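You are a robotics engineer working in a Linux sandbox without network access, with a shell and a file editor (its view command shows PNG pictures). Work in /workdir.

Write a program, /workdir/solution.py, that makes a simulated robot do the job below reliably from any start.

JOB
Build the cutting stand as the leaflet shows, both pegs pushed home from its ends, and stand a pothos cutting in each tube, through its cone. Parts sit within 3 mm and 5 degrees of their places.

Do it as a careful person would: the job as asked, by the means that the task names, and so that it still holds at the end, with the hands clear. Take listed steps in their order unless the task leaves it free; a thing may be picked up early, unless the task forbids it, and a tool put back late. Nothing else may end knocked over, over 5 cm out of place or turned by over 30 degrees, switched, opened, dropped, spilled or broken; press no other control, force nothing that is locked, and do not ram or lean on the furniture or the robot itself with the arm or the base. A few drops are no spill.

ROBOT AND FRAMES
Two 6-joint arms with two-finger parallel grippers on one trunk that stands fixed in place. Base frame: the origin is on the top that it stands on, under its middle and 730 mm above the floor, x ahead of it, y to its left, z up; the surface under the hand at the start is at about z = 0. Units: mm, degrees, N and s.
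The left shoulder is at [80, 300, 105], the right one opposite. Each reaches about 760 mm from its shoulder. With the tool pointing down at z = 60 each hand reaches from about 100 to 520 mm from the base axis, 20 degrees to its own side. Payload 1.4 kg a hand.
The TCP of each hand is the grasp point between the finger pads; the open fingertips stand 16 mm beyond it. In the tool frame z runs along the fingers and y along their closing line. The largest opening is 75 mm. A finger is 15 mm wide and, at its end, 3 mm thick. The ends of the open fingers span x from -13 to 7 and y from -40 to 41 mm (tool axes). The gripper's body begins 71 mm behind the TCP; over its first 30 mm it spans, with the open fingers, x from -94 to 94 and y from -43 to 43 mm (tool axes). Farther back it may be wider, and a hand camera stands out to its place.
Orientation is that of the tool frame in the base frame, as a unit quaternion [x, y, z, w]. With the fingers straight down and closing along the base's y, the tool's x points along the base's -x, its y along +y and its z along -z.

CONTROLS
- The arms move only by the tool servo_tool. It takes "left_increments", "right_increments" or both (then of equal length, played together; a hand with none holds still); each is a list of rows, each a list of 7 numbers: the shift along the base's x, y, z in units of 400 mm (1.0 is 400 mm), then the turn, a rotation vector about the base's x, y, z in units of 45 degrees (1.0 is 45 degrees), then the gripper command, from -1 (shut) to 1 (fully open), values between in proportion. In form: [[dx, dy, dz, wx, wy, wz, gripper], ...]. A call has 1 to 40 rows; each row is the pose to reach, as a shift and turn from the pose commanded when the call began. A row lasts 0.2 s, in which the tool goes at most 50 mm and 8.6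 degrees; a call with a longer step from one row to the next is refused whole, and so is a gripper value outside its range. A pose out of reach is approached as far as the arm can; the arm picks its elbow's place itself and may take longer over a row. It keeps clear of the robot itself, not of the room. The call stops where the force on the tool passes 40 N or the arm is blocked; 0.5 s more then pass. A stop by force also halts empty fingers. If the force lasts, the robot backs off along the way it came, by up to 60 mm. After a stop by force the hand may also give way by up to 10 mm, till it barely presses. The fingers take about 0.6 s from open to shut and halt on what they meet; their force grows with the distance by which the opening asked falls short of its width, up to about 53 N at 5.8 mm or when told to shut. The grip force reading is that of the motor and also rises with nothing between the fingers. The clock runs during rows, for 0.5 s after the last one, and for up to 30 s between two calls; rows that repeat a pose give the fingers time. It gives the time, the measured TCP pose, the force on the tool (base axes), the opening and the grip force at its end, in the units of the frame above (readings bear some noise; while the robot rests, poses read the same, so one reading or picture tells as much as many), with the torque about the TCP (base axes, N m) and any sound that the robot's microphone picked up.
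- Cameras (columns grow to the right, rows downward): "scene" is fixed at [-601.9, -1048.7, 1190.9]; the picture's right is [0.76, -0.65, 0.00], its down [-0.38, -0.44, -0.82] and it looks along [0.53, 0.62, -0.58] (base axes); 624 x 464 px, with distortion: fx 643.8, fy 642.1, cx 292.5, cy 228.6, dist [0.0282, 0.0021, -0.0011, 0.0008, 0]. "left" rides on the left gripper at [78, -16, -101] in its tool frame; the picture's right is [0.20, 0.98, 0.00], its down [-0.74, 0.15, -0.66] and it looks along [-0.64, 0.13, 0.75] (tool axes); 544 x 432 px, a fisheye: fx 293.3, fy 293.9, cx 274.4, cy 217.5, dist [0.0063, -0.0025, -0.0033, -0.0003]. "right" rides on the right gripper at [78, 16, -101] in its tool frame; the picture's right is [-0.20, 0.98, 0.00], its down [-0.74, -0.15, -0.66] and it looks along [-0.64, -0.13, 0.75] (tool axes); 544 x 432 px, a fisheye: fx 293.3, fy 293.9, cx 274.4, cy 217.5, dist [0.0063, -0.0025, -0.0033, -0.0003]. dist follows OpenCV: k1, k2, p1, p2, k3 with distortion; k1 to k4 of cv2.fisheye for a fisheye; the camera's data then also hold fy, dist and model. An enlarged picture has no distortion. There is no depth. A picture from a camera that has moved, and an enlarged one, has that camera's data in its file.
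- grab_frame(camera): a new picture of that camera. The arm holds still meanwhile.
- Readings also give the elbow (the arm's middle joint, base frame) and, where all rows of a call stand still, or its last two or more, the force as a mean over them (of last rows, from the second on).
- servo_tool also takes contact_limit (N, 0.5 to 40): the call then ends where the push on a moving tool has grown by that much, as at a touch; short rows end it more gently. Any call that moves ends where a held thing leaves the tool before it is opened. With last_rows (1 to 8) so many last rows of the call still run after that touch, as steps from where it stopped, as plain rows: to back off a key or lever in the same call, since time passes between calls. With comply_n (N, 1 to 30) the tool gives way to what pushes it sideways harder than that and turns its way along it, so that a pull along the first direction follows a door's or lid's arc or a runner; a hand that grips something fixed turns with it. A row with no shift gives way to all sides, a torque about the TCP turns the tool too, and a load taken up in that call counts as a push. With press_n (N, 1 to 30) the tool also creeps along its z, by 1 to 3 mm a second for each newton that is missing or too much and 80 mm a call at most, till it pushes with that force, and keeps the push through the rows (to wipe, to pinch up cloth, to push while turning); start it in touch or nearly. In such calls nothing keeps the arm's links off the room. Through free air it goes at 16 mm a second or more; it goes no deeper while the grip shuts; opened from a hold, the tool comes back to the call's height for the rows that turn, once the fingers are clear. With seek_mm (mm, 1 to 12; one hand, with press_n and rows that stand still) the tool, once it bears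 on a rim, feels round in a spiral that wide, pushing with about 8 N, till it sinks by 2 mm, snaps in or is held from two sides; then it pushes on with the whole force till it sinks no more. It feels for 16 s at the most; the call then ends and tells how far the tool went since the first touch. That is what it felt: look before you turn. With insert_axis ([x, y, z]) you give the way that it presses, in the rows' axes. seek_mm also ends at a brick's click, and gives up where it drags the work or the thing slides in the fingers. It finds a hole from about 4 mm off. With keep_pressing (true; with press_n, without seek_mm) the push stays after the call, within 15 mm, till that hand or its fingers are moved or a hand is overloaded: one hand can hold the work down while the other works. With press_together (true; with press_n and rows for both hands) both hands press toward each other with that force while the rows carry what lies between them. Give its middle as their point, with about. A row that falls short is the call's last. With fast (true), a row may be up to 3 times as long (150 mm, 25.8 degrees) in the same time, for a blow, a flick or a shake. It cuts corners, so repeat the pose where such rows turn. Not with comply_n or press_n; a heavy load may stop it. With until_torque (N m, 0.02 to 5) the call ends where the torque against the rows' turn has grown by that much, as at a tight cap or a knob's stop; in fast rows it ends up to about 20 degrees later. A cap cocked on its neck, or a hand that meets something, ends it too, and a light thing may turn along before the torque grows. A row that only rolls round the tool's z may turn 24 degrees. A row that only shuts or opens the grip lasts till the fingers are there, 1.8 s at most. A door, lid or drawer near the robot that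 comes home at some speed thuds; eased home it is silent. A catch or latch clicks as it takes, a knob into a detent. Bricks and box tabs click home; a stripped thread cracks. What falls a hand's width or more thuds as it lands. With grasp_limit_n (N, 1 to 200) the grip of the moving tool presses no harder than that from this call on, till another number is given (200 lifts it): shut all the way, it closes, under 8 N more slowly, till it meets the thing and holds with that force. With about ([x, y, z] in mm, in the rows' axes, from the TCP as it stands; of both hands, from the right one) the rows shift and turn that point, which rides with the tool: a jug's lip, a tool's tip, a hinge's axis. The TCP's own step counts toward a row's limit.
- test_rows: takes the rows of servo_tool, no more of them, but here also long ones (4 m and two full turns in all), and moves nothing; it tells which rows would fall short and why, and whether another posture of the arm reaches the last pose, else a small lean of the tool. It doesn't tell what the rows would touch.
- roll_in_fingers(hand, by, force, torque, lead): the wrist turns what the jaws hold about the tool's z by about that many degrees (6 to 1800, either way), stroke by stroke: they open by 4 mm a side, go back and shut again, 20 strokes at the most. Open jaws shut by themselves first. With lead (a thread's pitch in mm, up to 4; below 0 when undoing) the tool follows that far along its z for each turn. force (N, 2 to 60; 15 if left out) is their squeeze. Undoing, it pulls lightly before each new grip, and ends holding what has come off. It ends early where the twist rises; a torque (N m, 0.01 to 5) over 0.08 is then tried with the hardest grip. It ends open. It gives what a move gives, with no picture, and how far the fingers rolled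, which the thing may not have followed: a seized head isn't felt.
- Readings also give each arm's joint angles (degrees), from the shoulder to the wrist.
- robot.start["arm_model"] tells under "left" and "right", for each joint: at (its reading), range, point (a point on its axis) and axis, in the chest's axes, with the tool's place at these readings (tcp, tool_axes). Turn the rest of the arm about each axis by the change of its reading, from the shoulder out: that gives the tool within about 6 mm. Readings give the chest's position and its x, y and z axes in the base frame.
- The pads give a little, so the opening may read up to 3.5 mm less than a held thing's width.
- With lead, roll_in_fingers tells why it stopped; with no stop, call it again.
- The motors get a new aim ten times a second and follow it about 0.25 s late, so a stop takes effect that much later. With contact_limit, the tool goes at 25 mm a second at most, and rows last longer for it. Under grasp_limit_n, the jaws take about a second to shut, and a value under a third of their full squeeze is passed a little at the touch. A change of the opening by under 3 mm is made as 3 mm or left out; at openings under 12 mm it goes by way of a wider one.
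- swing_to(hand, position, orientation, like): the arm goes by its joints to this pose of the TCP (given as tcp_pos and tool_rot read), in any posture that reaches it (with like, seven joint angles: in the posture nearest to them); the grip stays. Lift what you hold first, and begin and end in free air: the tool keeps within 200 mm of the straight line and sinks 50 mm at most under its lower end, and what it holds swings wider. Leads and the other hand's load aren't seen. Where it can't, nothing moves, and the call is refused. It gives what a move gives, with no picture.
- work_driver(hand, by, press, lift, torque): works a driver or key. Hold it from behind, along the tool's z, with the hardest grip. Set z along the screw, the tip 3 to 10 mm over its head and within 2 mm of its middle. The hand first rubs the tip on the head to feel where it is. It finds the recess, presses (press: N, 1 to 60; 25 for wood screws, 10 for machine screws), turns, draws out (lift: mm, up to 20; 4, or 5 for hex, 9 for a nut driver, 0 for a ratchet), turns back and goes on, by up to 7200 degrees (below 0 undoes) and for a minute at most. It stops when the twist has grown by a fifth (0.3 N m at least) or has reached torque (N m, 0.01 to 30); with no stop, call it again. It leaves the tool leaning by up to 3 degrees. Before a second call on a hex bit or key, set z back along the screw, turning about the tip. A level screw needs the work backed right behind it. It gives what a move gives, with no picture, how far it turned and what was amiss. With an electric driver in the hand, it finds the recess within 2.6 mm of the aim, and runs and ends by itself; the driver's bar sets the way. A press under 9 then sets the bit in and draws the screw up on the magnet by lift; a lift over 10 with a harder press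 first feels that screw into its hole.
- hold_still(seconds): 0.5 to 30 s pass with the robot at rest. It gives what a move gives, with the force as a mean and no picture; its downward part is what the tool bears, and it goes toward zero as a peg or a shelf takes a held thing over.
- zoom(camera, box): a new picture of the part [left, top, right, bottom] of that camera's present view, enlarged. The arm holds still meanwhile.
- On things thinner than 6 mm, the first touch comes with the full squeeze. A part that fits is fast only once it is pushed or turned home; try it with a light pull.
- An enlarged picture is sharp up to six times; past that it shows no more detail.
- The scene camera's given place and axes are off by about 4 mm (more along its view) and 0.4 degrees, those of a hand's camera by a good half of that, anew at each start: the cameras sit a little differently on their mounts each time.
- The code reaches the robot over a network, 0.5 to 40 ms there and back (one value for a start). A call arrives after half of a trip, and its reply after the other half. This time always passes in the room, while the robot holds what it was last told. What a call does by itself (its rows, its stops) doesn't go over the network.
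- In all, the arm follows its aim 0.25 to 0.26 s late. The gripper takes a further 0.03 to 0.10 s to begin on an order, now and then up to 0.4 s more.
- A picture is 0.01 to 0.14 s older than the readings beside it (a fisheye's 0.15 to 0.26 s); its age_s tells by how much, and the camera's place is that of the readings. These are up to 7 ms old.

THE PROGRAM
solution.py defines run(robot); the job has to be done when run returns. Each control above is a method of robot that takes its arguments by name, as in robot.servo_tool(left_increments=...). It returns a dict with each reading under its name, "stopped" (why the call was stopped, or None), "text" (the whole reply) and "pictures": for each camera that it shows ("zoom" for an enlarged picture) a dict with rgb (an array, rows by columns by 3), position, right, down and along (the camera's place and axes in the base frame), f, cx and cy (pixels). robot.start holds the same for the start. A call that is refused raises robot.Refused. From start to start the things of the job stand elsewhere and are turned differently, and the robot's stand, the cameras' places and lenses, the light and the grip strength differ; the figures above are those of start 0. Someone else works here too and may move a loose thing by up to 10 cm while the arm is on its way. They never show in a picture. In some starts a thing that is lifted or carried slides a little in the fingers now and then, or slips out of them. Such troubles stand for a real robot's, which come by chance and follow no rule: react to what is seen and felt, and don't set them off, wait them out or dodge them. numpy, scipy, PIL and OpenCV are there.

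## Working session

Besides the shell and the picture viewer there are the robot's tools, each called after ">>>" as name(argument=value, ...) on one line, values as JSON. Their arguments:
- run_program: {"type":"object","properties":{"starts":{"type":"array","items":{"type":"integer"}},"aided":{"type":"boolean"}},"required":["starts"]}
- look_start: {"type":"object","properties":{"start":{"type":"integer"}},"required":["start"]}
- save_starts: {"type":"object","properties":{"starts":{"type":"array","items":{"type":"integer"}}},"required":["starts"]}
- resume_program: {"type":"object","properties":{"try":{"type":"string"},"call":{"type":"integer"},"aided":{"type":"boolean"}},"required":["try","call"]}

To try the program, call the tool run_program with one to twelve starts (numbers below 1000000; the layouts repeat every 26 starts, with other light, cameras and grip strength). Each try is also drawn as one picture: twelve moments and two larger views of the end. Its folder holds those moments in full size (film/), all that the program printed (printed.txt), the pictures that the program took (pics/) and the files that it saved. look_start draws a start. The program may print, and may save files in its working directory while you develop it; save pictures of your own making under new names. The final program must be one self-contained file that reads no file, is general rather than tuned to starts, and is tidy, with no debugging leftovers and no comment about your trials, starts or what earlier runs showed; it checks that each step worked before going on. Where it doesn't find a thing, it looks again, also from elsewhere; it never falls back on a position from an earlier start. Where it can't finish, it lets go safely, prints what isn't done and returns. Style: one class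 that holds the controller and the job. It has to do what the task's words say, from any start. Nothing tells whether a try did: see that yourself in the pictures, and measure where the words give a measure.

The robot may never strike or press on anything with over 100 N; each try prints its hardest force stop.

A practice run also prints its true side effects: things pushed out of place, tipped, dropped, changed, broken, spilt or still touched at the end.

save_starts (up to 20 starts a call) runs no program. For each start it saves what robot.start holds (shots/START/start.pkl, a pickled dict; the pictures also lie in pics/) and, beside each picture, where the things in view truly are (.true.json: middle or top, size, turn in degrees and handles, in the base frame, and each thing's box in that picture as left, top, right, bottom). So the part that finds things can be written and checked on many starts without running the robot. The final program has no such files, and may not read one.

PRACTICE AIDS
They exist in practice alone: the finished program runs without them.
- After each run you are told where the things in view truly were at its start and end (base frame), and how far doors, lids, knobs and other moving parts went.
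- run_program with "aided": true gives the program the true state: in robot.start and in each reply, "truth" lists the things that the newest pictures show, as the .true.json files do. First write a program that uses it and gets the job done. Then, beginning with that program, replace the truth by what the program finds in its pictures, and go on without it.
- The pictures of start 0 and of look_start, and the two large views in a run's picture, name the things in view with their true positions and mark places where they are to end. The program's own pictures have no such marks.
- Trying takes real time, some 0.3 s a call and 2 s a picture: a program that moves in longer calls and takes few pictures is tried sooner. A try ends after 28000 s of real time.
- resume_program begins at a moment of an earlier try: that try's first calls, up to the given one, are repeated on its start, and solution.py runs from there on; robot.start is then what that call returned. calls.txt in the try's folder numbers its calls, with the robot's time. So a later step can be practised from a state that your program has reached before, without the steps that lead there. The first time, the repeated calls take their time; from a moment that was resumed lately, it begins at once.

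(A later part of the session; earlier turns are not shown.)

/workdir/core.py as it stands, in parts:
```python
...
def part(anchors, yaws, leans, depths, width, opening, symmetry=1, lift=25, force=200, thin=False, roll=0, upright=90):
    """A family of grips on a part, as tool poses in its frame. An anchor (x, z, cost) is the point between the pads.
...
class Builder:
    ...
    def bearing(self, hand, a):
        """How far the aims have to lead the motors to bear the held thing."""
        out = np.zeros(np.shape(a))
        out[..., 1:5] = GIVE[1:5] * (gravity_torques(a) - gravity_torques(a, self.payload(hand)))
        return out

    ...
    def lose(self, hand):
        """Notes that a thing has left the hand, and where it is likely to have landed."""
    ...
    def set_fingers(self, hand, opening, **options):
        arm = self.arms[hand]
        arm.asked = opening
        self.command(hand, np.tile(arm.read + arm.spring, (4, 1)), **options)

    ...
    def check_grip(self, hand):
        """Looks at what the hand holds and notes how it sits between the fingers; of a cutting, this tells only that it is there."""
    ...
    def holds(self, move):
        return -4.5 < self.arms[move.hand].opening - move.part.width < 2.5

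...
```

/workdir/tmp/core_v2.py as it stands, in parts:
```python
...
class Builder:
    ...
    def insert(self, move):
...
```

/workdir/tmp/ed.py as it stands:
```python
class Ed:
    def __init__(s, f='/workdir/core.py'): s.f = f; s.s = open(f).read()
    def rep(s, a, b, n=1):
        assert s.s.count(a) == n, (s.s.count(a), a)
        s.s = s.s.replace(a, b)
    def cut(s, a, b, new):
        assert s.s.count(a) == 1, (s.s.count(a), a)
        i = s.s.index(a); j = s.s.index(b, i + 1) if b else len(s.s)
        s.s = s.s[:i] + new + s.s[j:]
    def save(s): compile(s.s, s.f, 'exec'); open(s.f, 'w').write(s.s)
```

```bash
cd /workdir; cat runs/031_start111/g.txt
```

```text
4.8 15 15.1>4.7/3.1/1.6 14.6>4.6/1.9/1.8 14.5>5.0/0.2/6.1 15.1>4.7/2.9/1.5 14.6>5.5/0.0/1.3 15.5>5.0/0.1/6.2 15.1>4.7/3.4/1.6 14.6>5.4/0.1/1.6 15.4>5.0/1.3/6.1 15.0>4.7/3.8/1.5 14.6>5.4/0.1/1.5 15.4>5.0/0.9/1.6 15.0>4.6/3.9/1.6 14.6>5.3/0.0/1.5 15.4>4.9/1.5/1.5 14.9>5.8/0.1/1.5 14.8>5.6/0.1/1.6 14.6>5.0/0.0/6.2 15.1>4.8/2.9/1.5 14.8>5.5/0.0/1.5 14.5>5.0/0.6/1.3 15.1>4.7/3.1/1.6 14.6>5.4/0.2/1.8 15.4>5.0/1.0/6.1 15.0>4.7/3.4/1.5
4.6 22 21.7>5.4/0.1/1.5 22.4>5.0/0.7/6.2 22.0>4.7/3.7/1.4! 21.7>5.3/0.0/1.6 22.3>4.9/0.6/6.1 21.8>4.6/4.9/1.1! 21.6>5.2/0.0/1.6 22.2>4.8/1.7/1.6 21.8>4.6/4.2/1.1! 21.6>5.2/0.0/1.5 22.2>4.8/1.9/1.5 21.8>4.6/4.6/1.6 21.5>4.4/0.9/1.8 22.4>4.9/0.5/6.1 21.8>4.6/3.8/1.5 21.5>5.0/0.0/1.3 22.0>4.6/2.3/1.6 21.6>5.2/0.1/1.6 22.2>4.7/1.9/1.6 21.7>5.4/0.1/1.5 22.4>4.9/0.3/6.1 21.8>4.6/3.8/1.6 21.5>5.0/0.1/1.6 22.0>4.6/2.8/1.6 21.6>5.2/0.2/1.5
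4.6 9 8.4>4.7/2.3/1.5 9.4>4.9/1.3/1.6 9.8>5.5/0.1/2.0 9.1>4.6/4.1/1.8 8.9>5.4/0.1/1.7 8.8>4.4/4.3/1.9 8.8>4.6/4.2/1.6 8.9>4.8/0.9/1.6 9.7>5.2/0.0/1.8 8.3>5.5/0.0/1.3 9.0>4.6/3.0/1.5 9.2>4.7/2.5/1.5 9.4>5.0/0.0/2.0 9.8>4.6/3.7/1.6 9.1>4.7/2.6/1.9! 9.4>4.6/4.4/1.6 8.9>5.4/0.0/1.8 8.6>4.8/2.1/1.7 9.5>4.6/4.1/1.7 9.1>4.6/2.0/1.5 8.9>4.9/0.7/6.2 9.7>4.6/2.1/1.6 8.9>4.6/3.5/1.7 9.2>4.7/2.5/2.1! 9.4>4.8/1.1/6.1
4.4 15 14.8>4.6/4.2/1.3! 14.5>4.4/2.3/1.7 15.4>4.4/2.1/1.8 15.5>4.6/1.9/1.8 15.5>4.6/2.2/1.7 15.5>4.4/1.8/1.7 15.4>4.4/1.9/1.3 15.4>4.4/1.9/1.8 15.4>4.6/1.5/1.8 15.5>4.4/1.7/1.7 15.4>4.4/1.7/1.7 15.4>4.6/2.3/1.7 15.5>4.6/2.4/1.8 15.5>4.6/2.0/1.8 15.5>4.6/1.9/1.7 15.5>4.4/2.2/1.7 15.5>4.6/2.1/1.7 15.5>4.6/1.6/1.8 15.5>4.6/2.2/1.8 15.5>4.4/1.5/1.7 15.4>4.6/2.2/1.7 15.5>4.4/1.6/1.3 15.4>4.9/0.3/6.2 14.9>4.6/3.8/1.4! 14.5>4.6/2.0/1.7
carry 4.7/3.8/1.1! 4.6/2.4/2.5 4.6/2.7/3.1 4.6/2.4/3.2 4.6/2.5/3.1 4.6/2.5/3.2 4.6/3.0/3.1 4.6/2.2/3.1 4.6/2.7/3.2 4.6/2.9/3.1 4.6/2.5/3.1 4.6/2.8/3.2 4.6/2.3/3.1 4.6/2.2/3.2 4.6/2.1/3.1 4.6/3.1/3.1 4.6/2.7/3.2 4.6/3.2/3.1 4.6/2.9/3.2 4.6/2.7/3.1 4.6/2.9/3.2 4.6/1.9/3.1 4.6/2.9/2.6 4.6/2.8/2.5 4.4/1.9/2.5
carry 4.7/6.0/1.5! 4.6/4.2/2.5 4.4/4.9/3.2 4.4/4.1/3.1 4.4/3.9/3.1 4.4/3.8/3.2 4.4/4.8/3.1 4.4/3.9/3.2 4.4/4.5/3.1 4.4/4.6/3.2 4.4/4.4/3.1 4.4/3.9/3.1 4.4/3.8/3.2 4.4/4.2/3.1 4.4/4.4/3.1 4.4/4.8/3.2 4.4/4.3/3.1 4.4/3.8/3.2 4.4/4.0/3.1 4.4/4.4/3.2 4.4/4.3/3.1 4.4/4.2/3.1 4.4/4.2/2.5 4.4/4.1/2.6 4.4/3.9/2.6
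carry 4.6/4.4/1.5 4.4/3.8/2.6 4.4/3.0/3.1 4.4/3.2/3.2 4.4/3.2/3.1 4.4/3.6/3.1 4.4/3.1/3.2 4.4/2.9/3.1 4.4/3.2/3.2 4.4/3.2/3.1 4.4/3.6/3.1 4.4/3.1/3.2 4.4/2.9/3.1 4.4/3.6/3.2 4.4/3.0/3.1 4.4/3.2/3.1 4.4/3.1/3.2 4.4/3.2/3.1 4.4/3.1/3.2 4.4/3.4/3.1 4.4/3.2/3.1 4.4/3.7/3.2 4.4/3.2/2.6 4.4/3.2/2.5 4.4/3.0/2.5
```

```bash
cd /workdir
sed -n 340,494p core.py
```

```text
CROSSWISE = np.arange(-150, -29, 3)
PEG = [box((-13.7, 0, 8.5), (18.4, 15.45, 16.3)), box((9.1, 0, 5.1), (27.2, 9.85, 8.4))]
LEAFLET = moved([box((0, 0, 150), (420, 2, 300))], shift(z=5) @ turn('x', -30))
STEM = 160
LEAF = shift(0, 17, 182) @ turn('x', -40)
CUTTING_OUTLINE = np.vstack([(0, 0, 0), (0, 0, STEM), apply(LEAF, [
    (0, 0, 0), (16, 0, 4), (23, 0, 18), (18, 0, 36), (0, 0, 62), (-18, 0, 36), (-23, 0, 18), (-16, 0, 4), (0, 0, 0)])])

SHAPES = {
    'board': shape([rectangle(0, 0, 24, 399.9, 96, 5), rectangle(0, SLOT_Y, 24, 70.8, 5.7)]
                   + [rectangle(x, 0, 24, 14.55, 30.55) for x in MORTISES] + [circle(x, 0, 24, 15.6) for x in HOLES],
                   [box((0, 0, 12), (400, 96, 24))], level=24, tint=WALNUT, yaws=np.arange(-130, -49, 1.5)),
    'rail': shape([rectangle(0, 0, z, 399.9, 53.85, 5) for z in (15, 0.1)]
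                  + [rectangle(x, 0, 15, 14.95, 30.95) for x in MORTISES] + [circle(x, 0, 15, 15.9) for x in HOLES],
                  [box((0, 0, 7.5), (400, 54, 15))], level=15, tint=WALNUT, yaws=np.arange(-180, 0, 1.5)),
    'upright': upright_shape(),
    'peg': shape([cuboid(s, 2) for s in PEG], PEG, level=9.3, tint=PINE, yaws=np.arange(0, 360, 10)),
    'plate': block_shape((69.6, 4.5, 32), PINE, CROSSWISE, 1.5),
    'tube': shape([circle(0, 0, z, radius) for z, radius in ((105, 15.05), (105, 12.7), (101.8, 15.05), (5, 12), (0.8, 13.6))],
                  [drum(0, 105, 15)], [(5, 15, 100, 15)], level=105, clear=True),
    'cone': cone_shape(),
    'cutting': shape([circle(0, 0, 0, 2.7)], [drum(0, STEM, 2.7), rod((0, 0, STEM), LEAF[:3, 3], 2.5)]
                     + moved([box((0, 0, 22), (44, 8, 40)), box((0, 0, 50), (20, 8, 20))], LEAF), [(0, 2.7, STEM, 2.7)]),
    'rack': block_shape((210, 64, 24), PINE, CROSSWISE),
    'block': block_shape((232, 52, 46), PINE, CROSSWISE),
    'carton': block_shape((122, 58, 186), GREEN, np.arange(-125, -54, 3)),
    'leaflet': shape([cuboid(LEAFLET[0])], LEAFLET + [box((0, 76, 1), (420, 152, 2)), box((0, 110, 65), (420, 76, 130))],
                     level=5, tint=WHITE, yaws=np.arange(-114, -65, 1.5)),
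}

# ---------------------------------------------------------------- the job


def part(anchors, yaws, leans, depths, width, opening, symmetry=1, lift=25, force=200, thin=False, roll=0, upright=90):
    """A family of grips on a part, as tool poses in its frame. An anchor (x, z, cost) is the point between the pads.

    Lift is how far the part is raised when taken. A thin part is taken so that both corners of the pads cover it.
    A lean of more than upright costs more, as the hand's camera then sees little of the seat.
    """
    anchor, yaw, lean, depth = grid(np.arange(len(anchors)), yaws, leans, depths).T
    x, z, cost = np.array(anchors, float)[anchor.astype(int)].T
    cost = cost + depth / 8 + np.maximum(abs(lean) - upright, 0) / 15
    if thin:
        slant = np.radians(90 - abs(lean))
        depth = 16 + 7 * abs(np.tan(slant)) - (16 - depth) / np.cos(slant)
    grips = shift(x, 0, z) @ turn('y', roll) @ turn('z', yaw) @ turn('y', 180 - lean) @ shift(z=-depth)
    return Record(grips=grips, cost=cost, width=width, opening=opening, force=force,
                  symmetry=turn('z', np.arange(0, 360, 360 / symmetry)), lift=lift)


ALONG_STEM = (-135, -120, -105, -90, -75, -60, 45, 60, 75, 90, 105, 120, 135)
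# The first family of each kind is the usual one; the others serve in tight spots and for parts that have fallen over.
GRIPS = {
    'upright': [part([(0, 66, 0), (0, 84, 0.4), (0, 100, 1)], (90,), np.arange(-80, 81, 10), (0,), 14, 36, 2, lift=35),
                part([(0, 62, 0)], (0,), np.arange(-130, 131, 5), (10.5, 12.5, 15), 54, 75, 2)],
    'rail': [part([(0, 8, 0), (-35, 8, 1), (35, 8, 1), (-70, 8, 3), (70, 8, 3)], (0,), np.arange(-60, 61, 6), (6, 9, 12), 54, 75, 2)],
    'peg': [part([(-14, 9, 0), (-14, 12, 1)], (0, 180), np.arange(-70, 71, 7), (7, 9.5, 12), 16, 32),
            part([(-14, 9, 0.5)], (0, 180), np.arange(-180, 180, 9), (9.5, 12, 15), 16, 25),
            part([(0, 5, 1)], (90, 270), np.arange(-180, 180, 9), (9, 12, 15, 18), 46, 58),
            part([(6, 5, 1), (14, 5, 1.5)], (0, 180), np.arange(-70, 71, 7), (12, 14, 17), 10, 20)],
    'plate': [part([(0, 25, 0), (0, 28, 0.8)], (90,), np.arange(20, 65, 2), (4, 7, 10), 70, 75, lift=28),
              part([(0, 22, 1)], (90,), np.arange(-135, 136, 5), (8, 14, 16, 18), 70, 75, lift=28)],
    'tube': [part([(0, 98, 0)], (0,), np.arange(-70, 81, 10), (1, 5), 30, 52, 24, force=25, upright=35),
             part([(0, 96, 0.5), (0, 70, 1)], (0,), np.arange(-130, 131, 10), (2, 7), 30, 42, 24, force=25)],
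    'cone': [part([(0, 26, 0)], (0,), np.arange(-70, 81, 10), (0, 6), 44, 64, 24, force=25, upright=35),
             part([(0, 25, 1)], (0,), np.arange(-180, 180, 10), (3, 10, 14), 44, 54, 24, force=25)],
    'cutting': [part([(0, 142, 0), (0, 130, 0.6)], np.arange(0, 360, 15), ALONG_STEM, (4, 8, 11, 13.5), 6, 22, 1, 30, 7, True),
                part([(0, z, 1 + abs(z - 130) / 50) for z in range(15, 160, 20)], np.arange(0, 360, 15), ALONG_STEM,
                     (9, 13.5), 6, 15, 1, 30, 7, True)],
}
# One finger behind a peg's head and the other behind its tenon squeeze the peg home.
SQUEEZE = part([(-14, 9.5, 0), (-14, 11, 0.5), (-14, 12.5, 1)], (90, 270), np.arange(-42, 43, 6), (16,), 32, 70, roll=-6)


def entry(depth, push, slides=(), tilt=(0, 0), last=0, lookout=(0, 0, 0), foot=((0, 0, 0),), frame=np.eye(4), leeway=(2.5, 5), speed=20):
    """How a part goes into its seat: how deep, with what push, and how far short of it the hand lets go.

    A tight fit is begun tilted, so that one corner dips in, and slides over the rim through points (x, y, push along x, push along y).
    The z of the frame is the way out. From the lookout, beside the way in, the hand measures both; the foot goes in first.
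    It counts as seated where the pictures show its foot within the leeway, along the way and across it.
    """
    return Record(depth=depth, push=push, slides=np.array(slides, float), tilt=np.array(tilt, float), last=last,
                  lookout=shift(*lookout), foot=np.array(foot, float), frame=frame, leeway=leeway, speed=speed)


ENTRIES = {
    'upright': entry(15, 2.5, [(-2.5, -3.5, 0, 0), (2, -3.5, 2, 0), (0, -3.5, -0.8, 0), (0, -3.5, 0, 0), (0, 2, 0, 1.5)], (3, 3.5)),
    'rail': entry(36, 4.5, [(-2.5, -3.5, 0, 0), (6, -3.5, 2, 0), (-6, -3.5, -2, 0), (0, -3.5, 0, 0), (0, 5, 0, 2)], (0, -3.5),
                  foot=[(x, 0, 0) for x in MORTISES], leeway=(2.5, 6)),
    'peg': entry(27, 1.2, [(-2, 0, 0, 0), (2, 0, 2, 0), (0, 0, -0.8, 0)], (5, 0), 16, (0, 0, 10), [(22, 0, 4)],
                 axes((0, 1, 0), (0, 0, -1), (-1, 0, 0), (22, 0, 4)), (6, 5)),
    'plate': entry(10, 2, [(-4, -3.5, 0, 0), (4, -3.5, 1.5, 0), (0.5, -3.5, 0.3, 0), (0.5, 3.5, 0.3, 1)], (5, 2.5),
                   lookout=(0, -22, 5), frame=turn('z', 90), speed=9),
    'tube': entry(83, 1.2, leeway=(3, 6)),
    'cone': entry(12, 1, leeway=(3, 5)),
    'cutting': entry(118, 0.2, last=2, foot=[(0, 0, 0), (0, 0, 92)], leeway=(12, 16)),
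}
HOVER, FAIR_COST, DETOUR = 48, 11, 2
WEIGHTS = {'rail': 0.18, 'upright': 0.04, 'plate': 0.09, 'tube': 0.05, 'cone': 0.025}
ANY_YAW = turn('z', np.arange(0, 360, 15))
# How parts can lie when they have fallen over, those first that are the soonest put right.
TUMBLES = {
    'upright': [turn('y', 90), turn('x', 90)],
    'peg': [turn('x', 90), turn('x', -90), turn('y', -90), turn('x', 180)],
    'plate': [turn('x', -90), turn('x', 90)],
    'tube': [turn('y', 90)],
    'cone': [turn('y', 60), turn('y', 90), turn('x', 180)],
}


def rests(kind):
    """The poses in which a thing can rest on the origin, the proper one first."""
    out = [np.eye(4)]
    for R in TUMBLES.get(kind, ()):
        points = apply(R, SHAPES[kind].edges[:, :3])
        out.append(shift(*-(points.min(0) + points.max(0) * (1, 1, 0)) * (0.5, 0.5, 1)) @ R)
    return out


def lying(T):
    """How a cutting is set down: it keeps its roll and lies as low as it can."""
    roll = np.degrees(np.arctan2(T[2, 1], -T[2, 0]))
    poses = turn('y', np.arange(45, 135)) @ turn('z', -roll) @ shift(z=-STEM / 2)
    heights = apply(poses, CUTTING_OUTLINE)[..., 2]
    i = (-heights.min(1)).argmin()
    return shift(z=5 - heights[i].min()) @ poses[i]


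# The leaflet's steps, with the seats in the frame of the base board.
STEPS = {
    'upright': [shift(x, 0, 9) for x in MORTISES],
    'rail': [shift(z=86)],
    'peg': [turn('z', yaw) @ shift(-174.5, 0, 101) for yaw in (0, 180)],
    'plate': [shift(0, SLOT_Y, 14)],
    'tube': [shift(x, 0, 18) for x in HOLES],
    'cone': [shift(x, 0, 111) for x in HOLES],
    'cutting': [shift(x, 0, 23) for x in HOLES],
}

# What stands on the table: how many, and the least score and share of edges that tell one.
INVENTORY = {'board': (1, 0.3, 0.55), 'leaflet': (1, 0.25, 0.5), 'block': (1, 0.45, 0.35), 'carton': (1, 0.2, 0.45), 'rail': (1, 0.35, 0.6),
             'rack': (1, 0.28, 0.4), 'cone': (4, 0.55, 0.4), 'peg': (2, 0.45, 0.4), 'tube': (4, 0.25, 0.5), 'cutting': (4, 0, 0.5),
             'upright': (2, 0.25, 0.5), 'plate': (1, 0.25, 0.5)}
SOUGHT = list(INVENTORY)[1:-2]
WARMTHS = {'upright': 0.12, 'rail': 0.12, 'peg': 0.22, 'plate': 0.3}
IN_RACK = [('upright', shift(-75, 0, 7)), ('upright', shift(-15, 0, 7)), ('plate', shift(60, 0, 12))]

# ---------------------------------------------------------------- pictures

WIDE = (110, 10, 440, 290)
# How far a fit may stray from the expected pose, as a shift and a turn.
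STANDING, LOOSE, FALLEN = (5, 5, 1, 0.5, 0.5, 5), (5, 5, 1.2, 2, 2, 1.5), (6, 6, 6, 10, 10, 10)
SLIDING, SWIVELLING, SEATED = (2, 0.6, 2, 0.7, 2.5, 0.7), (2, 0.6, 2, 0.7, 2.5, 4), (1.5, 1.5, 1.5, 1.5, 1.5, 1.5)
```

```bash
cd /workdir; sed -n 1240,1338p core.py; sed -n 1430,1705p core.py
```

```text
    # ------------------------------------------------------------ looking

    def look(self, camera, points=None, pad=10, frame=None):
        """An enlarged picture that holds the points."""
        lens = self.lenses[camera]
        size = np.array(lens['rgb'].shape[1::-1])
        C = self.scene_pose if camera == 'scene' else self.camera(camera)
        if frame is None:
            uv = lens_pixels(lens, apply(inverse(C), points))
            low, high = np.clip(uv.min(0) - pad, 0, size - 60), np.clip(uv.max(0) + pad, 60, size)
            grow = np.maximum(130 - (high - low), 0) / 2
            frame = np.r_[np.maximum(low - grow, 0), np.minimum(high + grow, size)]
        reply = self.robot.zoom(camera=camera, box=[int(v) for v in frame])
        blockers = [s for hand in SIDE for s in moved(self.arm_solids(hand, hand != camera), np.eye(4), 1 if hand == camera else 5)]
        return make_view(reply['pictures']['zoom'], C, blockers + POLE)

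    def in_sight(self, hand, a, points, blockers=(), frame=(15, 15, 529, 417)):
        """For each posture, which of the points the hand's camera would see."""
        arm = self.arms[hand]
        tool, C = self.tool(hand, a), self.camera(hand, a)
        uv = lens_pixels(self.lenses[hand], apply(inverse(C), points))
        seen = (uv > frame[:2]).all(-1) & (uv < frame[2:]).all(-1)
        local = apply(inverse(tool), points).reshape(-1, 3)
        seen &= ~hidden(arm.mount[:3, 3], local, hand_solids(hand, arm.opening, False)).reshape(seen.shape)
        links = frames(arm.foot, a)
        for k in np.flatnonzero(seen.any(1)) if blockers else ():
            body = moved(LINKS[0], links[0][k]) + moved(LINKS[1][:1], links[1][k])
            seen[k, seen[k]] = ~hidden(C[k, :3, 3], points[seen[k]], body + blockers)
        return seen

    def tour(self, hand, postures):
        """Goes to each of the postures in turn, the nearest first, and rests there."""
        if postures:
            self.park(OTHER[hand])
        while postures:
            here = self.joints(hand)
            if self.go(hand, postures.pop(int(np.argmin([abs(a - here).max() for a in postures])))):
                self.take_reply(self.robot.hold_still(seconds=0.5))
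                yield

    def scan(self, region, count, views):
        """So many more views that each spot of a region has been seen from above, and several times."""
        spots = grid(np.arange(max(region[0][0], 60), min(region[1][0], 730), 45),
                     np.arange(max(region[0][1], -820), min(region[1][1], 830), 45), (0, 100.0))
        for solid in self.solids([t for t in self.known() if t is self.board]):
            spots[distance(solid, spots) <= 0, 2] = 26

        def quality(C):
            sight = spots - C[..., None, :3, 3]
            return np.clip(-1.4 * unit(sight)[..., 2] - 0.2, 0, 1) * np.clip(450 / norm(sight), 0, 1)

        blockers, options, worth = POLE + self.blockers(), [], []
        for hand in SIDE:
            a = self.rng.uniform((-110, -45, 40, 20, -80, -140), (110, 50, 150, 130, 80, 140), (4000, 6)).clip(LOW + 5, HIGH - 5)
            a = a[(self.tool(hand, a)[:, 2, 3] > 150) & (self.camera(hand, a)[:, 2, 2] < -0.5)][:700]
            a = a[self.clearance(hand, a, self.obstacles(hand, other_parked=True)) > 30]
            options += [(hand, posture) for posture in a]
            worth.append(self.in_sight(hand, a, spots, blockers, WIDE) * quality(self.camera(hand, a)))
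        worth, chosen = np.vstack(worth), []
        seen = sum((shows(v, spots, blockers) * quality(v.C) for v in views), np.zeros(len(spots)))
        for _ in range(count):
            chosen.append((worth @ 0.15 ** seen).argmax())
            seen += worth[chosen[-1]]
            worth[chosen[-1]] = 0
        return [self.look(hand, frame=WIDE) for hand in SIDE
                for _ in self.tour(hand, [options[i][1] for i in chosen if options[i][0] == hand])]

    def viewpoints(self, hand, points, count, blockers, steep):
        """Postures from which the hand's camera sees the points from close by and from different sides, and what the worst one costs."""
        arm, middle, n = self.arms[hand], points.mean(0), 12000
        uniform = self.rng.uniform
        eye = shift(*middle) @ turn('z', uniform(0, 360, n)) @ turn('y', uniform(0, 90, n)) @ shift(z=uniform(170, 430, n))
        C = eye @ turn('x', 180) @ turn('z', uniform(0, 360, n)) @ turn('x', uniform(-32, -5, n)) @ turn('y', uniform(-28, 28, n))
        a = self.solve(hand, C @ inverse(arm.mount @ twist(arm.errors[MOUNT])))
        sight = C[:, :3, 3] - middle
        cost = norm(sight) / 100 + abs(np.degrees(np.arcsin(unit(sight)[:, 2])) - steep) / 15 + abs(a - self.joints(hand)).max(1) / 100
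        i = np.flatnonzero((self.slack(hand, a) > 4) & (self.tool(hand, a)[:, 2, 3] > 70 + 70 * self.searching))
        i = i[np.argsort(cost[i])[:1200]]
        i = i[self.clearance(hand, a[i], self.obstacles(hand, other_parked=True)) > 30][:300]
        if len(i) < count:
            return list(a[i]), 99 - len(i)
        cost, chosen = cost[i] + 6 * (1 - self.in_sight(hand, a[i], points, blockers + POLE + self.other_arm(hand, True)).mean(1)), []
        for _ in range(count):
            worst = cost.min()
            chosen.append(i[cost.argmin()])
            cost = cost + 1.5 / (0.05 + norm(unit(sight[i]) - unit(sight[chosen[-1]]))) ** 1.5
        return list(a[chosen]), worst

    def close_views(self, points, count, blockers, steep=50):
        """Close views of the points, by the free hand that sees them best."""
        plans = {hand: self.viewpoints(hand, points, count, blockers, steep) for hand in SIDE if not self.arms[hand].held}
        hand = min(plans, key=lambda hand: plans[hand][1])
        views = [self.look(hand, points) for _ in self.tour(hand, plans[hand][0])]
        if not views:
            raise RuntimeError('no hand can look at that place')
        return views

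    # ------------------------------------------------------------ calibration

        return flat(*found.T[:2, 3], yaw_of(found.T))

    def missing(self, kind):
        return INVENTORY[kind][0] - sum(t.kind == kind for t in self.things)

    def greens(self, views, wanted=None):
        """The green in the views, without that of the known cuttings other than the wanted one."""
        cuttings = [t for t in self.known() if t.kind == 'cutting']
        printed = [s for t in self.things if t.kind in ('leaflet', 'carton') for s in moved(SHAPES[t.kind].solids[:1], t.T, 3)]
        blockers = self.blockers(*cuttings) + self.solids([t for t in self.known() if t.kind == 'tube'])
        maps = green_maps(views, blockers, None if wanted and wanted.T[2, 2] > 0.5 else printed)
        for thing in cuttings:
            for view, chart in zip(views, maps) if thing is not wanted else ():
                erase_cutting(view, [chart], thing.T)
        return maps

    def guesses(self, kind, views, region, count, rest=None, base=0.0):
        """Fits for things of a kind that the views may show and that are not known yet, the likeliest first."""
        if kind == 'cutting':
            yield from (Record(T=T, share=score - 0.2) for T, score in spot_cuttings(views, self.greens(views), region, count, self.rng))
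            return
        form, blockers = SHAPES[kind], self.blockers()
        for T, score in spot(views, form if rest is None else from_above(form, rest), region, count + 4, blockers, base):
            T = T if rest is None else T @ rest
            middle = apply(T, form.solids[0].T[None, :3, 3])
            if score > INVENTORY[kind][1] * (1 if rest is None else 0.5) and all(distance(s, middle) > 2 for s in self.solids(self.known())):
                best = sorted(views, key=lambda v: -len(visible_edges(v, form, T, blockers)[0]))[:6]
                yield locate(best, form, T, 12 if kind in ('leaflet', 'carton') else 5, STANDING if rest is None else FALLEN, blockers)

    def admit(self, kind, found):
        """Adds a thing that a fit has shown, after a closer look if the fit leaves doubt."""
        form, least = SHAPES[kind], INVENTORY[kind][2]
        if 0.6 * least < found.share < least:
            views = self.close_views(corners(moved(form.solids, found.T)), 3, self.blockers())
            if kind == 'cutting':
                T, score = fit_lying_cutting(views, self.greens(views), found.T, 5, self.rng)
                found = Record(T=T, share=score - 0.2)
            else:
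                found = locate(views, form, found.T, 4, STANDING, self.blockers())
        if found.share > least:
            thing = self.add(kind, found.T)
            for content, offset in IN_RACK if kind == 'rack' else ():
                self.add(content, found.T @ offset, thing)

    def take_stock(self):
        """Looks over the table, from ever new sides, until nothing is missing."""
        self.begin_search()
        views = []
        for count in (30, 10, 10):
            views += self.scan(TABLE, count, views)
            for kind in filter(self.missing, SOUGHT):
                for found in self.guesses(kind, views, TABLE, self.missing(kind)):
                    self.admit(kind, found)
                    if not self.missing(kind):
                        break
            if not any(map(self.missing, SOUGHT)):
                break
        self.tabletop = np.vstack([self.tabletop, corners(self.solids(self.things))[:, :2]])
        self.room = POLE + moved(WALL, shift(x=max(705, self.tabletop[:, 0].max())))

    def survey(self):
        self.begin_search()
        self.board = self.add('board', self.calibrate(self.first_sight_of_board()))
        self.take_stock()

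    # ------------------------------------------------------------ planning

    def access(self, hand, thing, part, stations, turns, usable, hosts, ignored=()):
        """For each grip: what it costs to hold the thing, best turned, at all stations; and the open hand's way from the first."""
        grip, turned = grid(np.flatnonzero(usable), np.arange(len(turns))).T
        local = turns[turned] @ part.grips[grip]
        poses = stations[0] @ local
        others = self.obstacles(hand, [thing, *hosts, *ignored], True)
        fingers = hand_balls(hand, part.opening)

        def cost_at(poses):
            _, first, back = np.unique(poses.reshape(-1, 16).round(1) + 0, axis=0, return_index=True, return_inverse=True)
            a = self.solve(hand, poses[first])
            slack, cost = self.slack(hand, a), np.full(len(a), np.inf)
            low = apply(poses[first], fingers[:, :3])[..., 2].min(1)
            i = np.flatnonzero((slack > 1.5) & (low > -0.3))
            near = self.clearance(hand, a[i], self.solids(hosts), part.opening, floor=-1.5, far=6)
            i, near = i[near > 1], near[near > 1]
            gap = self.clearance(hand, a[i], others, part.opening, floor=-20, far=20)
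            cost[i] = np.where(gap > -2, 150 / np.maximum(gap + 5, 1) ** 2 + 1.5 / near + 8 / slack[i] + 0.01 * abs(a[i, 4]), np.inf)
            return cost[back.ravel()]

        def clear_of_thing(local):
            points = apply(local, fingers[:, :3]).reshape(-1, 3)
            gaps = np.min([distance(s, points) for s in SHAPES[thing.kind].solids], 0)
            return (gaps.reshape(len(local), -1) - fingers[:, 3]).min(1) > 1

        cost = np.zeros(len(poses))
        for station in stations:
            i = np.flatnonzero(np.isfinite(cost))
            cost[i] = np.maximum(cost[i], cost_at(station @ local[i])) if len(i) else 0
        best, ways = np.full(len(poses), np.inf), np.zeros((len(poses), 3))
        for upward, length, extra in ((0, HOVER, 0), (0.5, HOVER, 0.1), (1, HOVER, 0.2), (0, 28, 2), (0.5, 28, 2), (1, 28, 2)):
            way = length * unit(upward * np.eye(3)[2] - (1 - upward) * poses[:, :3, 2])
            total = np.where(best > cost + extra + 1, cost + extra, np.inf)
            for share in (1, 0.6, 0.3, 0):
                i = np.flatnonzero(np.isfinite(total))
                if len(i):
                    away = shift(*(share * way[i]).T) @ poses[i]
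                    clear = clear_of_thing(inverse(stations[0] @ turns[turned[i]]) @ away)
                    total[i] += np.where(clear, cost_at(away) / 5 if share else 0, np.inf)
            ways[total < best], best = way[total < best], np.minimum(best, total)
        best += min(thing.mishaps, 3) * self.rng.uniform(0, 1, len(best))
        out = Record(cost=np.full(len(usable), np.inf), turn=np.zeros((len(usable), 4, 4)), way=np.zeros((len(usable), 3)), stations=stations)
        order = np.argsort(-best)
        out.cost[grip[order]], out.turn[grip[order]], out.way[grip[order]] = best[order], turns[turned[order]], ways[order]
        return out

    def usable(self, part, ways=None):
        """For each hand, the grips that serve these ways; without ways, all."""
        return {hand: np.isfinite(ways[hand].cost) if ways else np.ones(len(part.grips), bool) for hand in SIDE}

    def possible(self, ways):
        return any(np.isfinite(way.cost).any() for way in ways.values())

    def ways_to_take(self, thing, part, T, others=None, ignored=()):
        """How each hand can take a thing at T, or leave it there, by the grips that also serve the other ways."""
        hosts, lift, turns, way = [], np.array([0, 0, part.lift]), part.symmetry, ENTRIES[thing.kind]
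        if T is thing.T and thing.host is self.board:
            hosts, lift = self.stand(), (T @ way.frame)[:3, 2] * (way.depth + 12)
        elif T is thing.T and thing.host:
            hosts = [thing.host]
        if thing.kind == 'cutting':
            turns = turn('z', [(np.degrees(np.arctan2(T[2, 1], T[2, 0])) + 7.5) % 15 - 7.5])
        stations = shift(*np.outer(lift, np.linspace(0, 1, int(norm(lift) / 45) + 2))) @ T
        return {hand: self.access(hand, thing, part, stations, turns, usable, hosts, ignored) for hand, usable in self.usable(part, others).items()}

    def ways_to_seat(self, thing, part, seat, others=None, ignored=()):
        turns, way = self.leaf_turns(seat) if thing.kind == 'cutting' else part.symmetry, ENTRIES[thing.kind]
        stations = self.before_seat(thing.kind, seat, np.linspace(way.last, way.depth + 12, int(way.depth / 45) + 2))
        stations = np.vstack([stations, [self.board.T @ way.lookout @ inverse(self.board.T) @ stations[-1]]])
        hosts = self.stand()
        return {hand: self.access(hand, thing, part, stations, turns, usable, hosts, ignored) for hand, usable in self.usable(part, others).items()}

    def leaf_turns(self, seat):
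        """The turns of a cutting in a seat that keep its leaf off the other seats and their leaves."""
        others = [apply(inverse(self.board.T) @ t.T, (0, 45, 205)) for t in self.things if t.kind == 'cutting' and t.seat is not None]
        others = np.array(others + [other[:3, 3] for other in STEPS['cutting'] if not np.array_equal(other, seat)])
        return ANY_YAW[norm(apply(seat @ ANY_YAW, (0, 55, 0))[:, None, :2] - others[:, :2]).min(1) > 42]

    def before_seat(self, kind, seat, gap, aside=np.eye(4)):
        """A part's pose on its way into a seat."""
        frame = ENTRIES[kind].frame
        return self.board.T @ seat @ frame @ shift(z=gap) @ aside @ inverse(frame)

    def best_move(self, thing, part, takes, leaves, seat=None):
        """The best hand and grip for both ends of a move; None if no grip serves both."""
        costs = {hand: part.cost + takes[hand].cost + leaves[hand].cost for hand in SIDE}
        hand = min(SIDE, key=lambda hand: costs[hand].min())
        i = costs[hand].argmin()
        if not np.isfinite(costs[hand][i]):
            return None
        take, leave = (Record(way=ways[hand].way[i], stations=ways[hand].stations) for ways in (takes, leaves))
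        turned = takes[hand].turn[i]
        return Record(cost=costs[hand][i], hand=hand, thing=thing, part=part, seat=seat, take=take, leave=leave,
                      grip=turned @ part.grips[i], turn=leaves[hand].turn[i] @ inverse(turned))

    def cheapest(self, moves, fair=FAIR_COST, count=1):
        """The cheapest of the moves, of which no more are worked out once so many have a fair cost."""
        found = []
        for move in filter(None, moves):
            found.append(move)
            if sum(m.cost < fair for m in found) == count:
                break
        return min(found, key=lambda m: m.cost, default=None)

    def free_places(self, thing, rest, near, avoided=()):
        """Poses in which a thing could rest on the bare table, amid where things were found; those first that are roomy and near a point."""
        n = 2000
        poses = flat(*self.rng.uniform((140, -660, 0), (580, 660, 360), (n, 3)).T) @ rest
        body = balls(SHAPES[thing.kind].solids, 14)
        points = apply(poses, body[:, :3]).reshape(-1, 3)
        feet = [s for arm in self.arms.values() for s in moved([drum(0, 100, 75)], arm.foot)]
        solids = self.room + feet + self.solids([t for t in self.things if t is not thing]) + list(avoided)
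        rim = ConvexHull(self.tabletop).equations
        inside = 30 - (points[:, :2] @ rim[:, :2].T + rim[:, 2]).max(1)
        room = (np.min([inside] + [distance(s, points) for s in solids], 0).reshape(n, -1) - body[:, 3]).min(1)
        far = norm(apply(poses, body[:, :3].mean(0))[:, :2] - near)
        order = np.argsort(far / 8 - np.minimum(room, 60) + self.rng.uniform(0, 25, n))
        return poses[order[room[order] > 15][:40]]

    def rests_for(self, thing):
        """The poses to set a thing down in: the proper one, or else one that is no worse than its present one."""
        if thing.kind == 'cutting':
            return [lying(thing.T)]
        poses, up = rests(thing.kind), thing.T[2, :3]
        rank = np.argmin([abs(R[2, 2] - up[2]) if len(GRIPS[thing.kind][0].symmetry) > 1 else norm(R[2, :3] - up) for R in poses])
        return poses[:rank + 1]

    def plan_direct(self, thing, seat, ignored=()):
        def moves():
            for part in GRIPS[thing.kind]:
                takes = self.ways_to_take(thing, part, thing.T, ignored=ignored)
                yield self.best_move(thing, part, takes, self.ways_to_seat(thing, part, seat, takes, ignored), seat)

        return self.cheapest(moves())

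    def plan_relay(self, thing, seat, ignored=()):
        """A move to a place from which a hand can take the thing to its seat."""
        usual = GRIPS[thing.kind][0]
        leaves = self.ways_to_seat(thing, usual, seat, ignored=ignored)
        seater = min(SIDE, key=lambda hand: leaves[hand].cost.min())

        def moves():
            for part in GRIPS[thing.kind] if self.possible(leaves) else ():
                takes = self.ways_to_take(thing, part, thing.T, ignored=ignored)
                taker = min(SIDE, key=lambda hand: takes[hand].cost.min())
                near = (280, 180 * (SIDE[taker] + SIDE[seater]))
                for T in self.free_places(thing, self.rests_for(thing)[0], near) if self.possible(takes) else ():
                    first = self.best_move(thing, part, takes, self.ways_to_take(thing, part, T, takes, ignored))
                    second = first and self.best_move(thing, usual, self.ways_to_take(thing, usual, T, leaves, ignored), leaves)
                    if second:
                        first.cost = max(first.cost, second.cost) + 0.2 * min(first.cost, second.cost) + DETOUR
                        yield first

        return self.cheapest(moves(), FAIR_COST + DETOUR, 3)

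    def places_for(self, thing, part, takes, avoided=()):
        """Moves that take a thing to roomy places away from the board."""
        avoided = moved(SHAPES['board'].solids, self.board.T, 50) + list(avoided)
        for rest in self.rests_for(thing) if self.possible(takes) else ():
            places = self.free_places(thing, rest, (330, 1.3 * thing.T[1, 3]), avoided)
            move = self.cheapest((self.best_move(thing, part, takes, self.ways_to_take(thing, part, T, takes)) for T in places), count=3)
            if move:
                return move
        return None

    def plan_aside(self, thing, avoided=()):
        return self.measured(thing) and self.cheapest(
            self.places_for(thing, part, self.ways_to_take(thing, part, thing.T), avoided) for part in GRIPS[thing.kind])

    def loose(self, *kinds):
        return [t for t in self.things if t.kind in kinds and t.seat is None]

    def gap(self, thing, solids):
        body = balls(self.solids([thing]), 5)
        return min((distance(s, body[:, :3]) - body[:, 3]).min() for s in solids)

    def lying_on(self, thing):
        """The loose cuttings that a thing would carry along if it were lifted."""
        swept = [s for z in range(10, 130, 6) for s in moved(self.solids([thing]), shift(z=z))]
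        return [t for t in self.loose('cutting') if t is not thing and self.gap(t, swept) < 2]

    def plan_clearing(self, thing, seat):
        """A move that takes another loose thing out of the way of this one."""
        others = [t for t in self.loose('peg', 'tube', 'cone', 'cutting') if t is not thing]
        move = self.cheapest(plan(thing, seat, others) for plan in (self.plan_direct, self.plan_relay))
        if not move:
            return None
        poses = [T @ grip for end, grip in ((move.take, move.grip), (move.leave, move.turn @ move.grip))
                 for T in (*end.stations, shift(*end.way) @ end.stations[0])]
        lane = [s for a in self.solve(move.hand, np.array(poses)) for s in self.arm_solids(move.hand, a=a, opening=move.part.opening)]
        blockers = self.lying_on(thing) or sorted((t for t in others if self.gap(t, lane) < 8), key=lambda t: self.gap(t, lane))
        return self.cheapest(self.plan_aside(t, moved(lane, np.eye(4), 15)) for t in blockers if t.moves < 4)

    def next_move(self, kind, seats):
        """The most direct of the moves that bring a step forward."""
        things = sorted(self.loose(kind), key=lambda t: t.T[1, 3])
        seats = sorted(seats, key=lambda seat: (self.board.T @ seat)[1, 3])
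        order = sorted(np.ndindex(len(things), len(seats)), key=lambda p: (abs(p[0] - p[1]), things[p[0]].mishaps))
        pairs = [(things[i], seats[j]) for i, j in order]
        free = [(thing, seat) for thing, seat in pairs if not self.lying_on(thing)]

        def moves():
            yield from (self.measured(thing) and self.plan_direct(thing, seat) for thing, seat in free)
            yield from (self.measured(thing) and self.plan_relay(thing, seat) for thing, seat in free[:len(things)] if thing.moves < 4)
            yield from (self.measured(thing) and self.plan_clearing(thing, seat) for thing, seat in pairs[:len(things)])

        return (self.cheapest(self.plan_aside(cutting) for cutting in self.lying_on(self.board) if cutting.host is not self.board)
                or self.cheapest(moves()) or self.cheapest(self.plan_aside(thing) for thing in things if thing.moves < 4))
```

```bash
cd /workdir; cp core.py tmp/core_v5.py; python3 - <<'E'
import sys; sys.path.insert(0,'/workdir/tmp')
from ed import Ed
e=Ed()
e.rep("""            stopped = self.reply['stopped']
            arm.bearing = self.bearing(hand, arm.read) * (not stopped)
            arm.spring, chain = (chain[count - 1] - arm.read - arm.bearing) * (not stopped), chain[count:]
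            slipped = 'left the tool' in (stopped or '')
            if arm.held and (slipped or arm.opening < 1.5):
                self.lose(hand)
            if stopped and not slipped:
                raise RuntimeError(f'the {hand} arm was stopped: {stopped}')
""","""            stopped = self.reply['stopped']
            arm.bearing = self.bearing(hand, arm.read) * (not stopped)
            arm.spring = (chain[count - 1] - arm.read - arm.bearing) * (not stopped)
            if arm.held and not self.holds(arm.move):
                self.lose(hand)
            if stopped and 'left the tool' not in stopped:
                raise RuntimeError(f'the {hand} arm was stopped: {stopped}')
            chain = chain[abs(chain[:count] - arm.read).max(1).argmin() + 1 if stopped else count:] if arm.held or not stopped else ()
""")
e.rep("""        stopped = None
        while len(chain) and not stopped:
""","""        while len(chain):
""")
e.rep("""    def holds(self, move):
        return -4.5 < self.arms[move.hand].opening - move.part.width < 2.5
""","""    def holds(self, move):
        return self.arms[move.hand].opening > 1.5 and self.reply[move.hand + '_finger_force'] > 0.6

    def holds_well(self, move):
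        return self.holds(move) and -4.5 < self.arms[move.hand].opening - move.part.width < 2.5

    def pinch(self, hand):
        \"\"\"Closes the fingers lightly on a stem.

        Under a force limit, the first touch would come with the full squeeze. So an opening just short of the stem's width is
        asked for, as often as it takes for the fingers to stop where they hold it.
        \"\"\"
        opening, forces = 4.7, []
        for count in range(1, 25):
            self.set_fingers(hand, opening, grasp_limit_n=200)
            forces.append(self.reply[hand + '_finger_force'])
            if forces[-1] > np.interp(count, (8, 16), (3, 1.8)):
                return
            if count % 4 == 0 and max(forces[-4:]) < 1.2:
                opening -= 0.3
            self.set_fingers(hand, self.rng.uniform(8.5, 12))
""")
e.rep("""        self.set_fingers(hand, 0, grasp_limit_n=part.force)
        if not self.holds(move):
""","""        self.pinch(hand) if thing.kind == 'cutting' else self.set_fingers(hand, 0, grasp_limit_n=part.force)
        if not self.holds_well(move):
""")
e.rep("if not (self.check_grip(hand) or self.holds(move)):","if not (self.check_grip(hand) or self.holds_well(move)):")
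e.rep("""6, 22, 1, 30, 7, True),""","""6, 22, lift=30, thin=True),""")
e.rep("""6, 15, 1, 30, 7, True)],""","""6, 15, lift=30, thin=True)],""")
e.save()
E
grep -E "===|FAILED|REFUSED|REPLY" runs/028_start105/log.txt | cut -c1-220 | tail -12; grep -n "set_fingers" runs/028_start105/log.txt | tail -4
```

```text
[421 1011s] squeeze_home === peg14 SEATED host board (434.4,-39.6,100.4 yaw 91.9 tilt 0.1)
[422 1012s] === take peg15 (208.2,293.4,-0.1 yaw 87.3 tilt 0.0) left[0] cost 7.8 seat -174 tcp [-15.   0.  18.] lean 7 a [-30. -16. 145.  55.  -6.  62.]
[454 1097s] mount === peg15 loose host board (419.9,330.7,102.1 yaw -88.4 tilt 0.4)
[471 1126s] squeeze_home === peg15 SEATED host board (422.2,310.2,100.9 yaw -88.2 tilt 0.0)
[472 1127s] === take plate9 (588.6,-251.2,12.1 yaw -100.0 tilt 0.0) right[0] cost 4.7 seat 0 tcp [-0. -6. 28.] lean 60 a [ 10.  27. 111. -16.  17.  10.]
[503 1198s] mount === plate9 SEATED host board (393.3,135.3,14.0 yaw -88.5 tilt 0.1)
[504 1199s] === take tube23 (162.1,307.7,0.1 yaw 0.0 tilt 0.0) right[0] cost 5.9 seat 108 tcp [  1.  -4. 100.] lean 60 a [ 74.  41.  72.  11. -27. -16.]
[520 1227s] REPLY servo_tool tcp [168.5, 591.8, 394.7] [224.1, 160.0, 247.6] {} stopped in row 8 (right hand): the held thing left the tool; the commanded pose is now the measured one ['stopped in row 8 (right hand): the
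[521 1228s] === TROUBLE the tube slipped out of the right hand ['g', 'mount', 'sight_seat', 'go_to', 'g', 'go', 'follow', 'command', 'lose']
[833 1751s] === TROUBLE the tube cannot be found ['g', 'find_lost']
[1114 2223s] === TROUBLE the tube cannot be found ['g', 'find_lost']
[1400 2697s] === TROUBLE the tube cannot be found ['g', 'find_lost']
229:[499 1194s] set_fingers right 75 -> 75.0 force 0.0
237:[505 1200s] set_fingers right 52 -> 52.0 force 0.0
242:[516 1219s] set_fingers right 0 -> 29.4 force 21.0
249:[521 1228s] set_fingers right 52 -> 51.7 force 0.1
```

```bash
cd /workdir; cat lg.sh; cat tmp/ds.py | grep "^def " ; sed -n 686,780p core.py
```

```text
#!/bin/bash
# lg.sh RUN_start from to [width] [exclude-regex]
awk -v a=$2 -v b=$3 '{n=substr($1,2)+0} n>=a && n<=b' /workdir/runs/$1/log.txt | grep -v -E "CHECKPOINT|${5:-^$}" | sed -E 's/^\[([0-9]+) [0-9]+s\]/\1/; s/  +/ /g' | cut -c1-${4:-150}
def load(n,run=None):
def sheet(ims,cols=6,size=320,name='/workdir/tmp/o.png'):
def upright(v):
def draw(v,form,T,blockers=(),col=(255,0,0),im=None,gap=5):
def rect(v,T,ur,vr,s=6,g=10):
def cuboid(c,s,trim=1.5):
def pfit(V,Ts,fn,p,ps,cam=(1.5,1.5,1.5,.3,.3,.3),reaches=(10,8,6,4,4,3,3,2,2),blockers=()):
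def unkeep(f):

TABLE = (np.array([0, -960]), np.array([800, 880]))
CELL = 2.0


def onto_plane(view, image, z, region):
    scale = image.shape[1] / view.size[0]
    centre = (view.centre + 0.5) * scale - 0.5
    M = inverse(view.C) @ shift(*region[0], z)
    H = np.array([[view.f * scale, 0, centre[0]], [0, view.f * scale, centre[1]], [0, 0, 1]]) @ (M[:3, [1, 0, 3]] * (CELL, CELL, 1))
    size = ((region[1] - region[0]) / CELL).astype(int)
    return cv2.warpPerspective(image, H, (size[1], size[0]), flags=cv2.INTER_LINEAR | cv2.WARP_INVERSE_MAP)


def coarse_rays(view):
    """The lines of sight through every eighth pixel, and the shape of their picture."""
    rows, columns = view.size[::-1] // 8
    uv = (grid(np.arange(rows), np.arange(columns))[:, ::-1] + 0.5) * view.size[0] / columns
    return unit(np.c_[(uv - view.centre) / view.f, np.ones(len(uv))] @ view.C[:3, :3].T), (rows, columns)


def trust(view, z, blockers):
    """A small picture of how well each part of a view shows the plane."""
    eye, (rays, size) = view.C[:3, 3], coarse_rays(view)
    steep = np.maximum(-rays[:, 2], 1e-3)
    length = (eye[2] - z) / steep
    weight = steep / (1 + (length / view.f / 1.2) ** 3) * (steep > 0.2) * ~hidden(eye, eye + rays * length[:, None], view.blockers + blockers)
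    return cv2.erode(weight.reshape(size).astype(np.float32), np.ones((3, 3)), borderType=cv2.BORDER_CONSTANT, borderValue=0)


def overhead(views, z, region, blockers):
    """The mean tones on a plane, its edges as vectors of twice their angle, and how well it was seen."""
    total, weights = 0, 1e-4
    for view in views:
        weight = onto_plane(view, trust(view, z, blockers), z, region)
        tone = onto_plane(view, tones(view), z, region)
        gx, gy = (cv2.Sobel(tone[..., :2], -1, *order) / 8 for order in ((0, 1), (1, 0)))
        xx, yy, xy = (product[..., 0] + product[..., 1] for product in (gx * gx, gy * gy, gx * gy))
        power = xx + yy + 0.025 ** 2
        total = total + weight[..., None] * cv2.merge([*cv2.split(tone), (xx - yy) / power, 2 * xy / power])
        weights = weights + weight
    total /= weights[..., None]
    total[weights < 2e-3, :3] = np.median(total[weights >= 2e-3, :3], 0) if (weights >= 2e-3).any() else 0
    return total


def from_above(form, rest):
    """A shape that has fallen over, reduced to its outline at half its height."""
    solids, offsets = moved(form.solids, rest), span(120, 1)
    level = apply(rest, form.edges[:, :3])[:, 2].max() / 2
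    inside = np.min([distance(s, grid(offsets, offsets, (level,))) for s in solids], 0).reshape(len(offsets), -1) < 0.5
    contour = max(cv2.findContours(inside.T.astype(np.uint8), cv2.RETR_EXTERNAL, cv2.CHAIN_APPROX_NONE)[0], key=len)
    points = cv2.approxPolyDP(contour, 1.2, True)[:, 0] + offsets[0]
    return shape([loop([(*p, level) for p in points], 0)], solids, level=level, tint=form.tint, yaws=np.arange(0, 360, 8))


def spot(views, form, region, count, blockers, base=0.0):
    """The likeliest poses of a shape that stands at the height base, each with its score."""
    chart = overhead(views, base + form.level, region, blockers)
    reach = norm(corners(form.solids)[:, :2]).max()
    step = CELL * (2 if reach > 60 else 1)
    chart = cv2.resize(chart, None, fx=CELL / step, fy=CELL / step, interpolation=cv2.INTER_AREA)
    offsets = span(reach + 14, step)
    cells = grid(offsets, offsets, (form.level - 1,))
    rim = form.edges[(abs(form.edges[:, 2] - form.level) < 1.5) & (abs(form.edges[:, 5]) < 0.1)]
    scores, yaws = np.zeros(chart.shape[:2], np.float32), np.zeros(chart.shape[:2])
    for yaw in form.yaws:
        index = np.round((apply(turn('z', yaw), rim[:, :3])[:, :2] - offsets[0]) / step).astype(int)
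        kernel = np.zeros((len(offsets),) * 2, complex)
        np.add.at(kernel, tuple(index.T), -np.exp(2j * np.radians(yaw)) * (rim[:, 3] + 1j * rim[:, 4]) ** 2 / len(rim))
        score = cv2.filter2D(chart[..., 3], -1, kernel.real) + cv2.filter2D(chart[..., 4], -1, kernel.imag)
        if form.tint:
            depth = np.min([distance(s, cells) for s in moved(form.solids, turn('z', yaw))], 0).reshape(kernel.shape)
            inner, outer = depth < 0, (depth > 3) & (depth < 14)
            contrast = cv2.filter2D(chart[..., :3] @ np.float32(form.tint), -1, inner / inner.sum() - outer / outer.sum())
            score = (score + 0.1) * np.clip(contrast / np.dot(form.tint, form.tint), 0, 1.2)
        yaws[score > scores] = yaw
        scores = np.maximum(scores, score)
    places = grid(*[np.arange(n) for n in scores.shape]) * step + region[0] + (step - CELL) / 2
    scores, found = scores.ravel(), []
    for _ in range(count):
        i = scores.argmax()
        found.append((flat(*places[i], yaws.flat[i]) @ shift(z=base), scores[i]))
        scores[norm(places - places[i]) < min(1.5 * reach, 50)] = 0
    return found


# ---------------------------------------------------------------- cuttings

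# Marks on a cutting that look green, with their weights; those below zero lie just beside it.
CUTTING_MARKS = np.vstack([
    grid((0,), (0,), np.linspace(2, STEM, 16), (1,)), [(0, 8, 171, 1), (0, 0, -5, -1), (0, 0, -10, -0.5), (0, -3, 174, -0.5)],
    np.c_[apply(LEAF, grid((-14, 0, 14), (0,), (8, 17, 26, 35))), np.full(12, 0.5)],
    np.c_[apply(LEAF, [(0, 0, 52)]), 1]])
```

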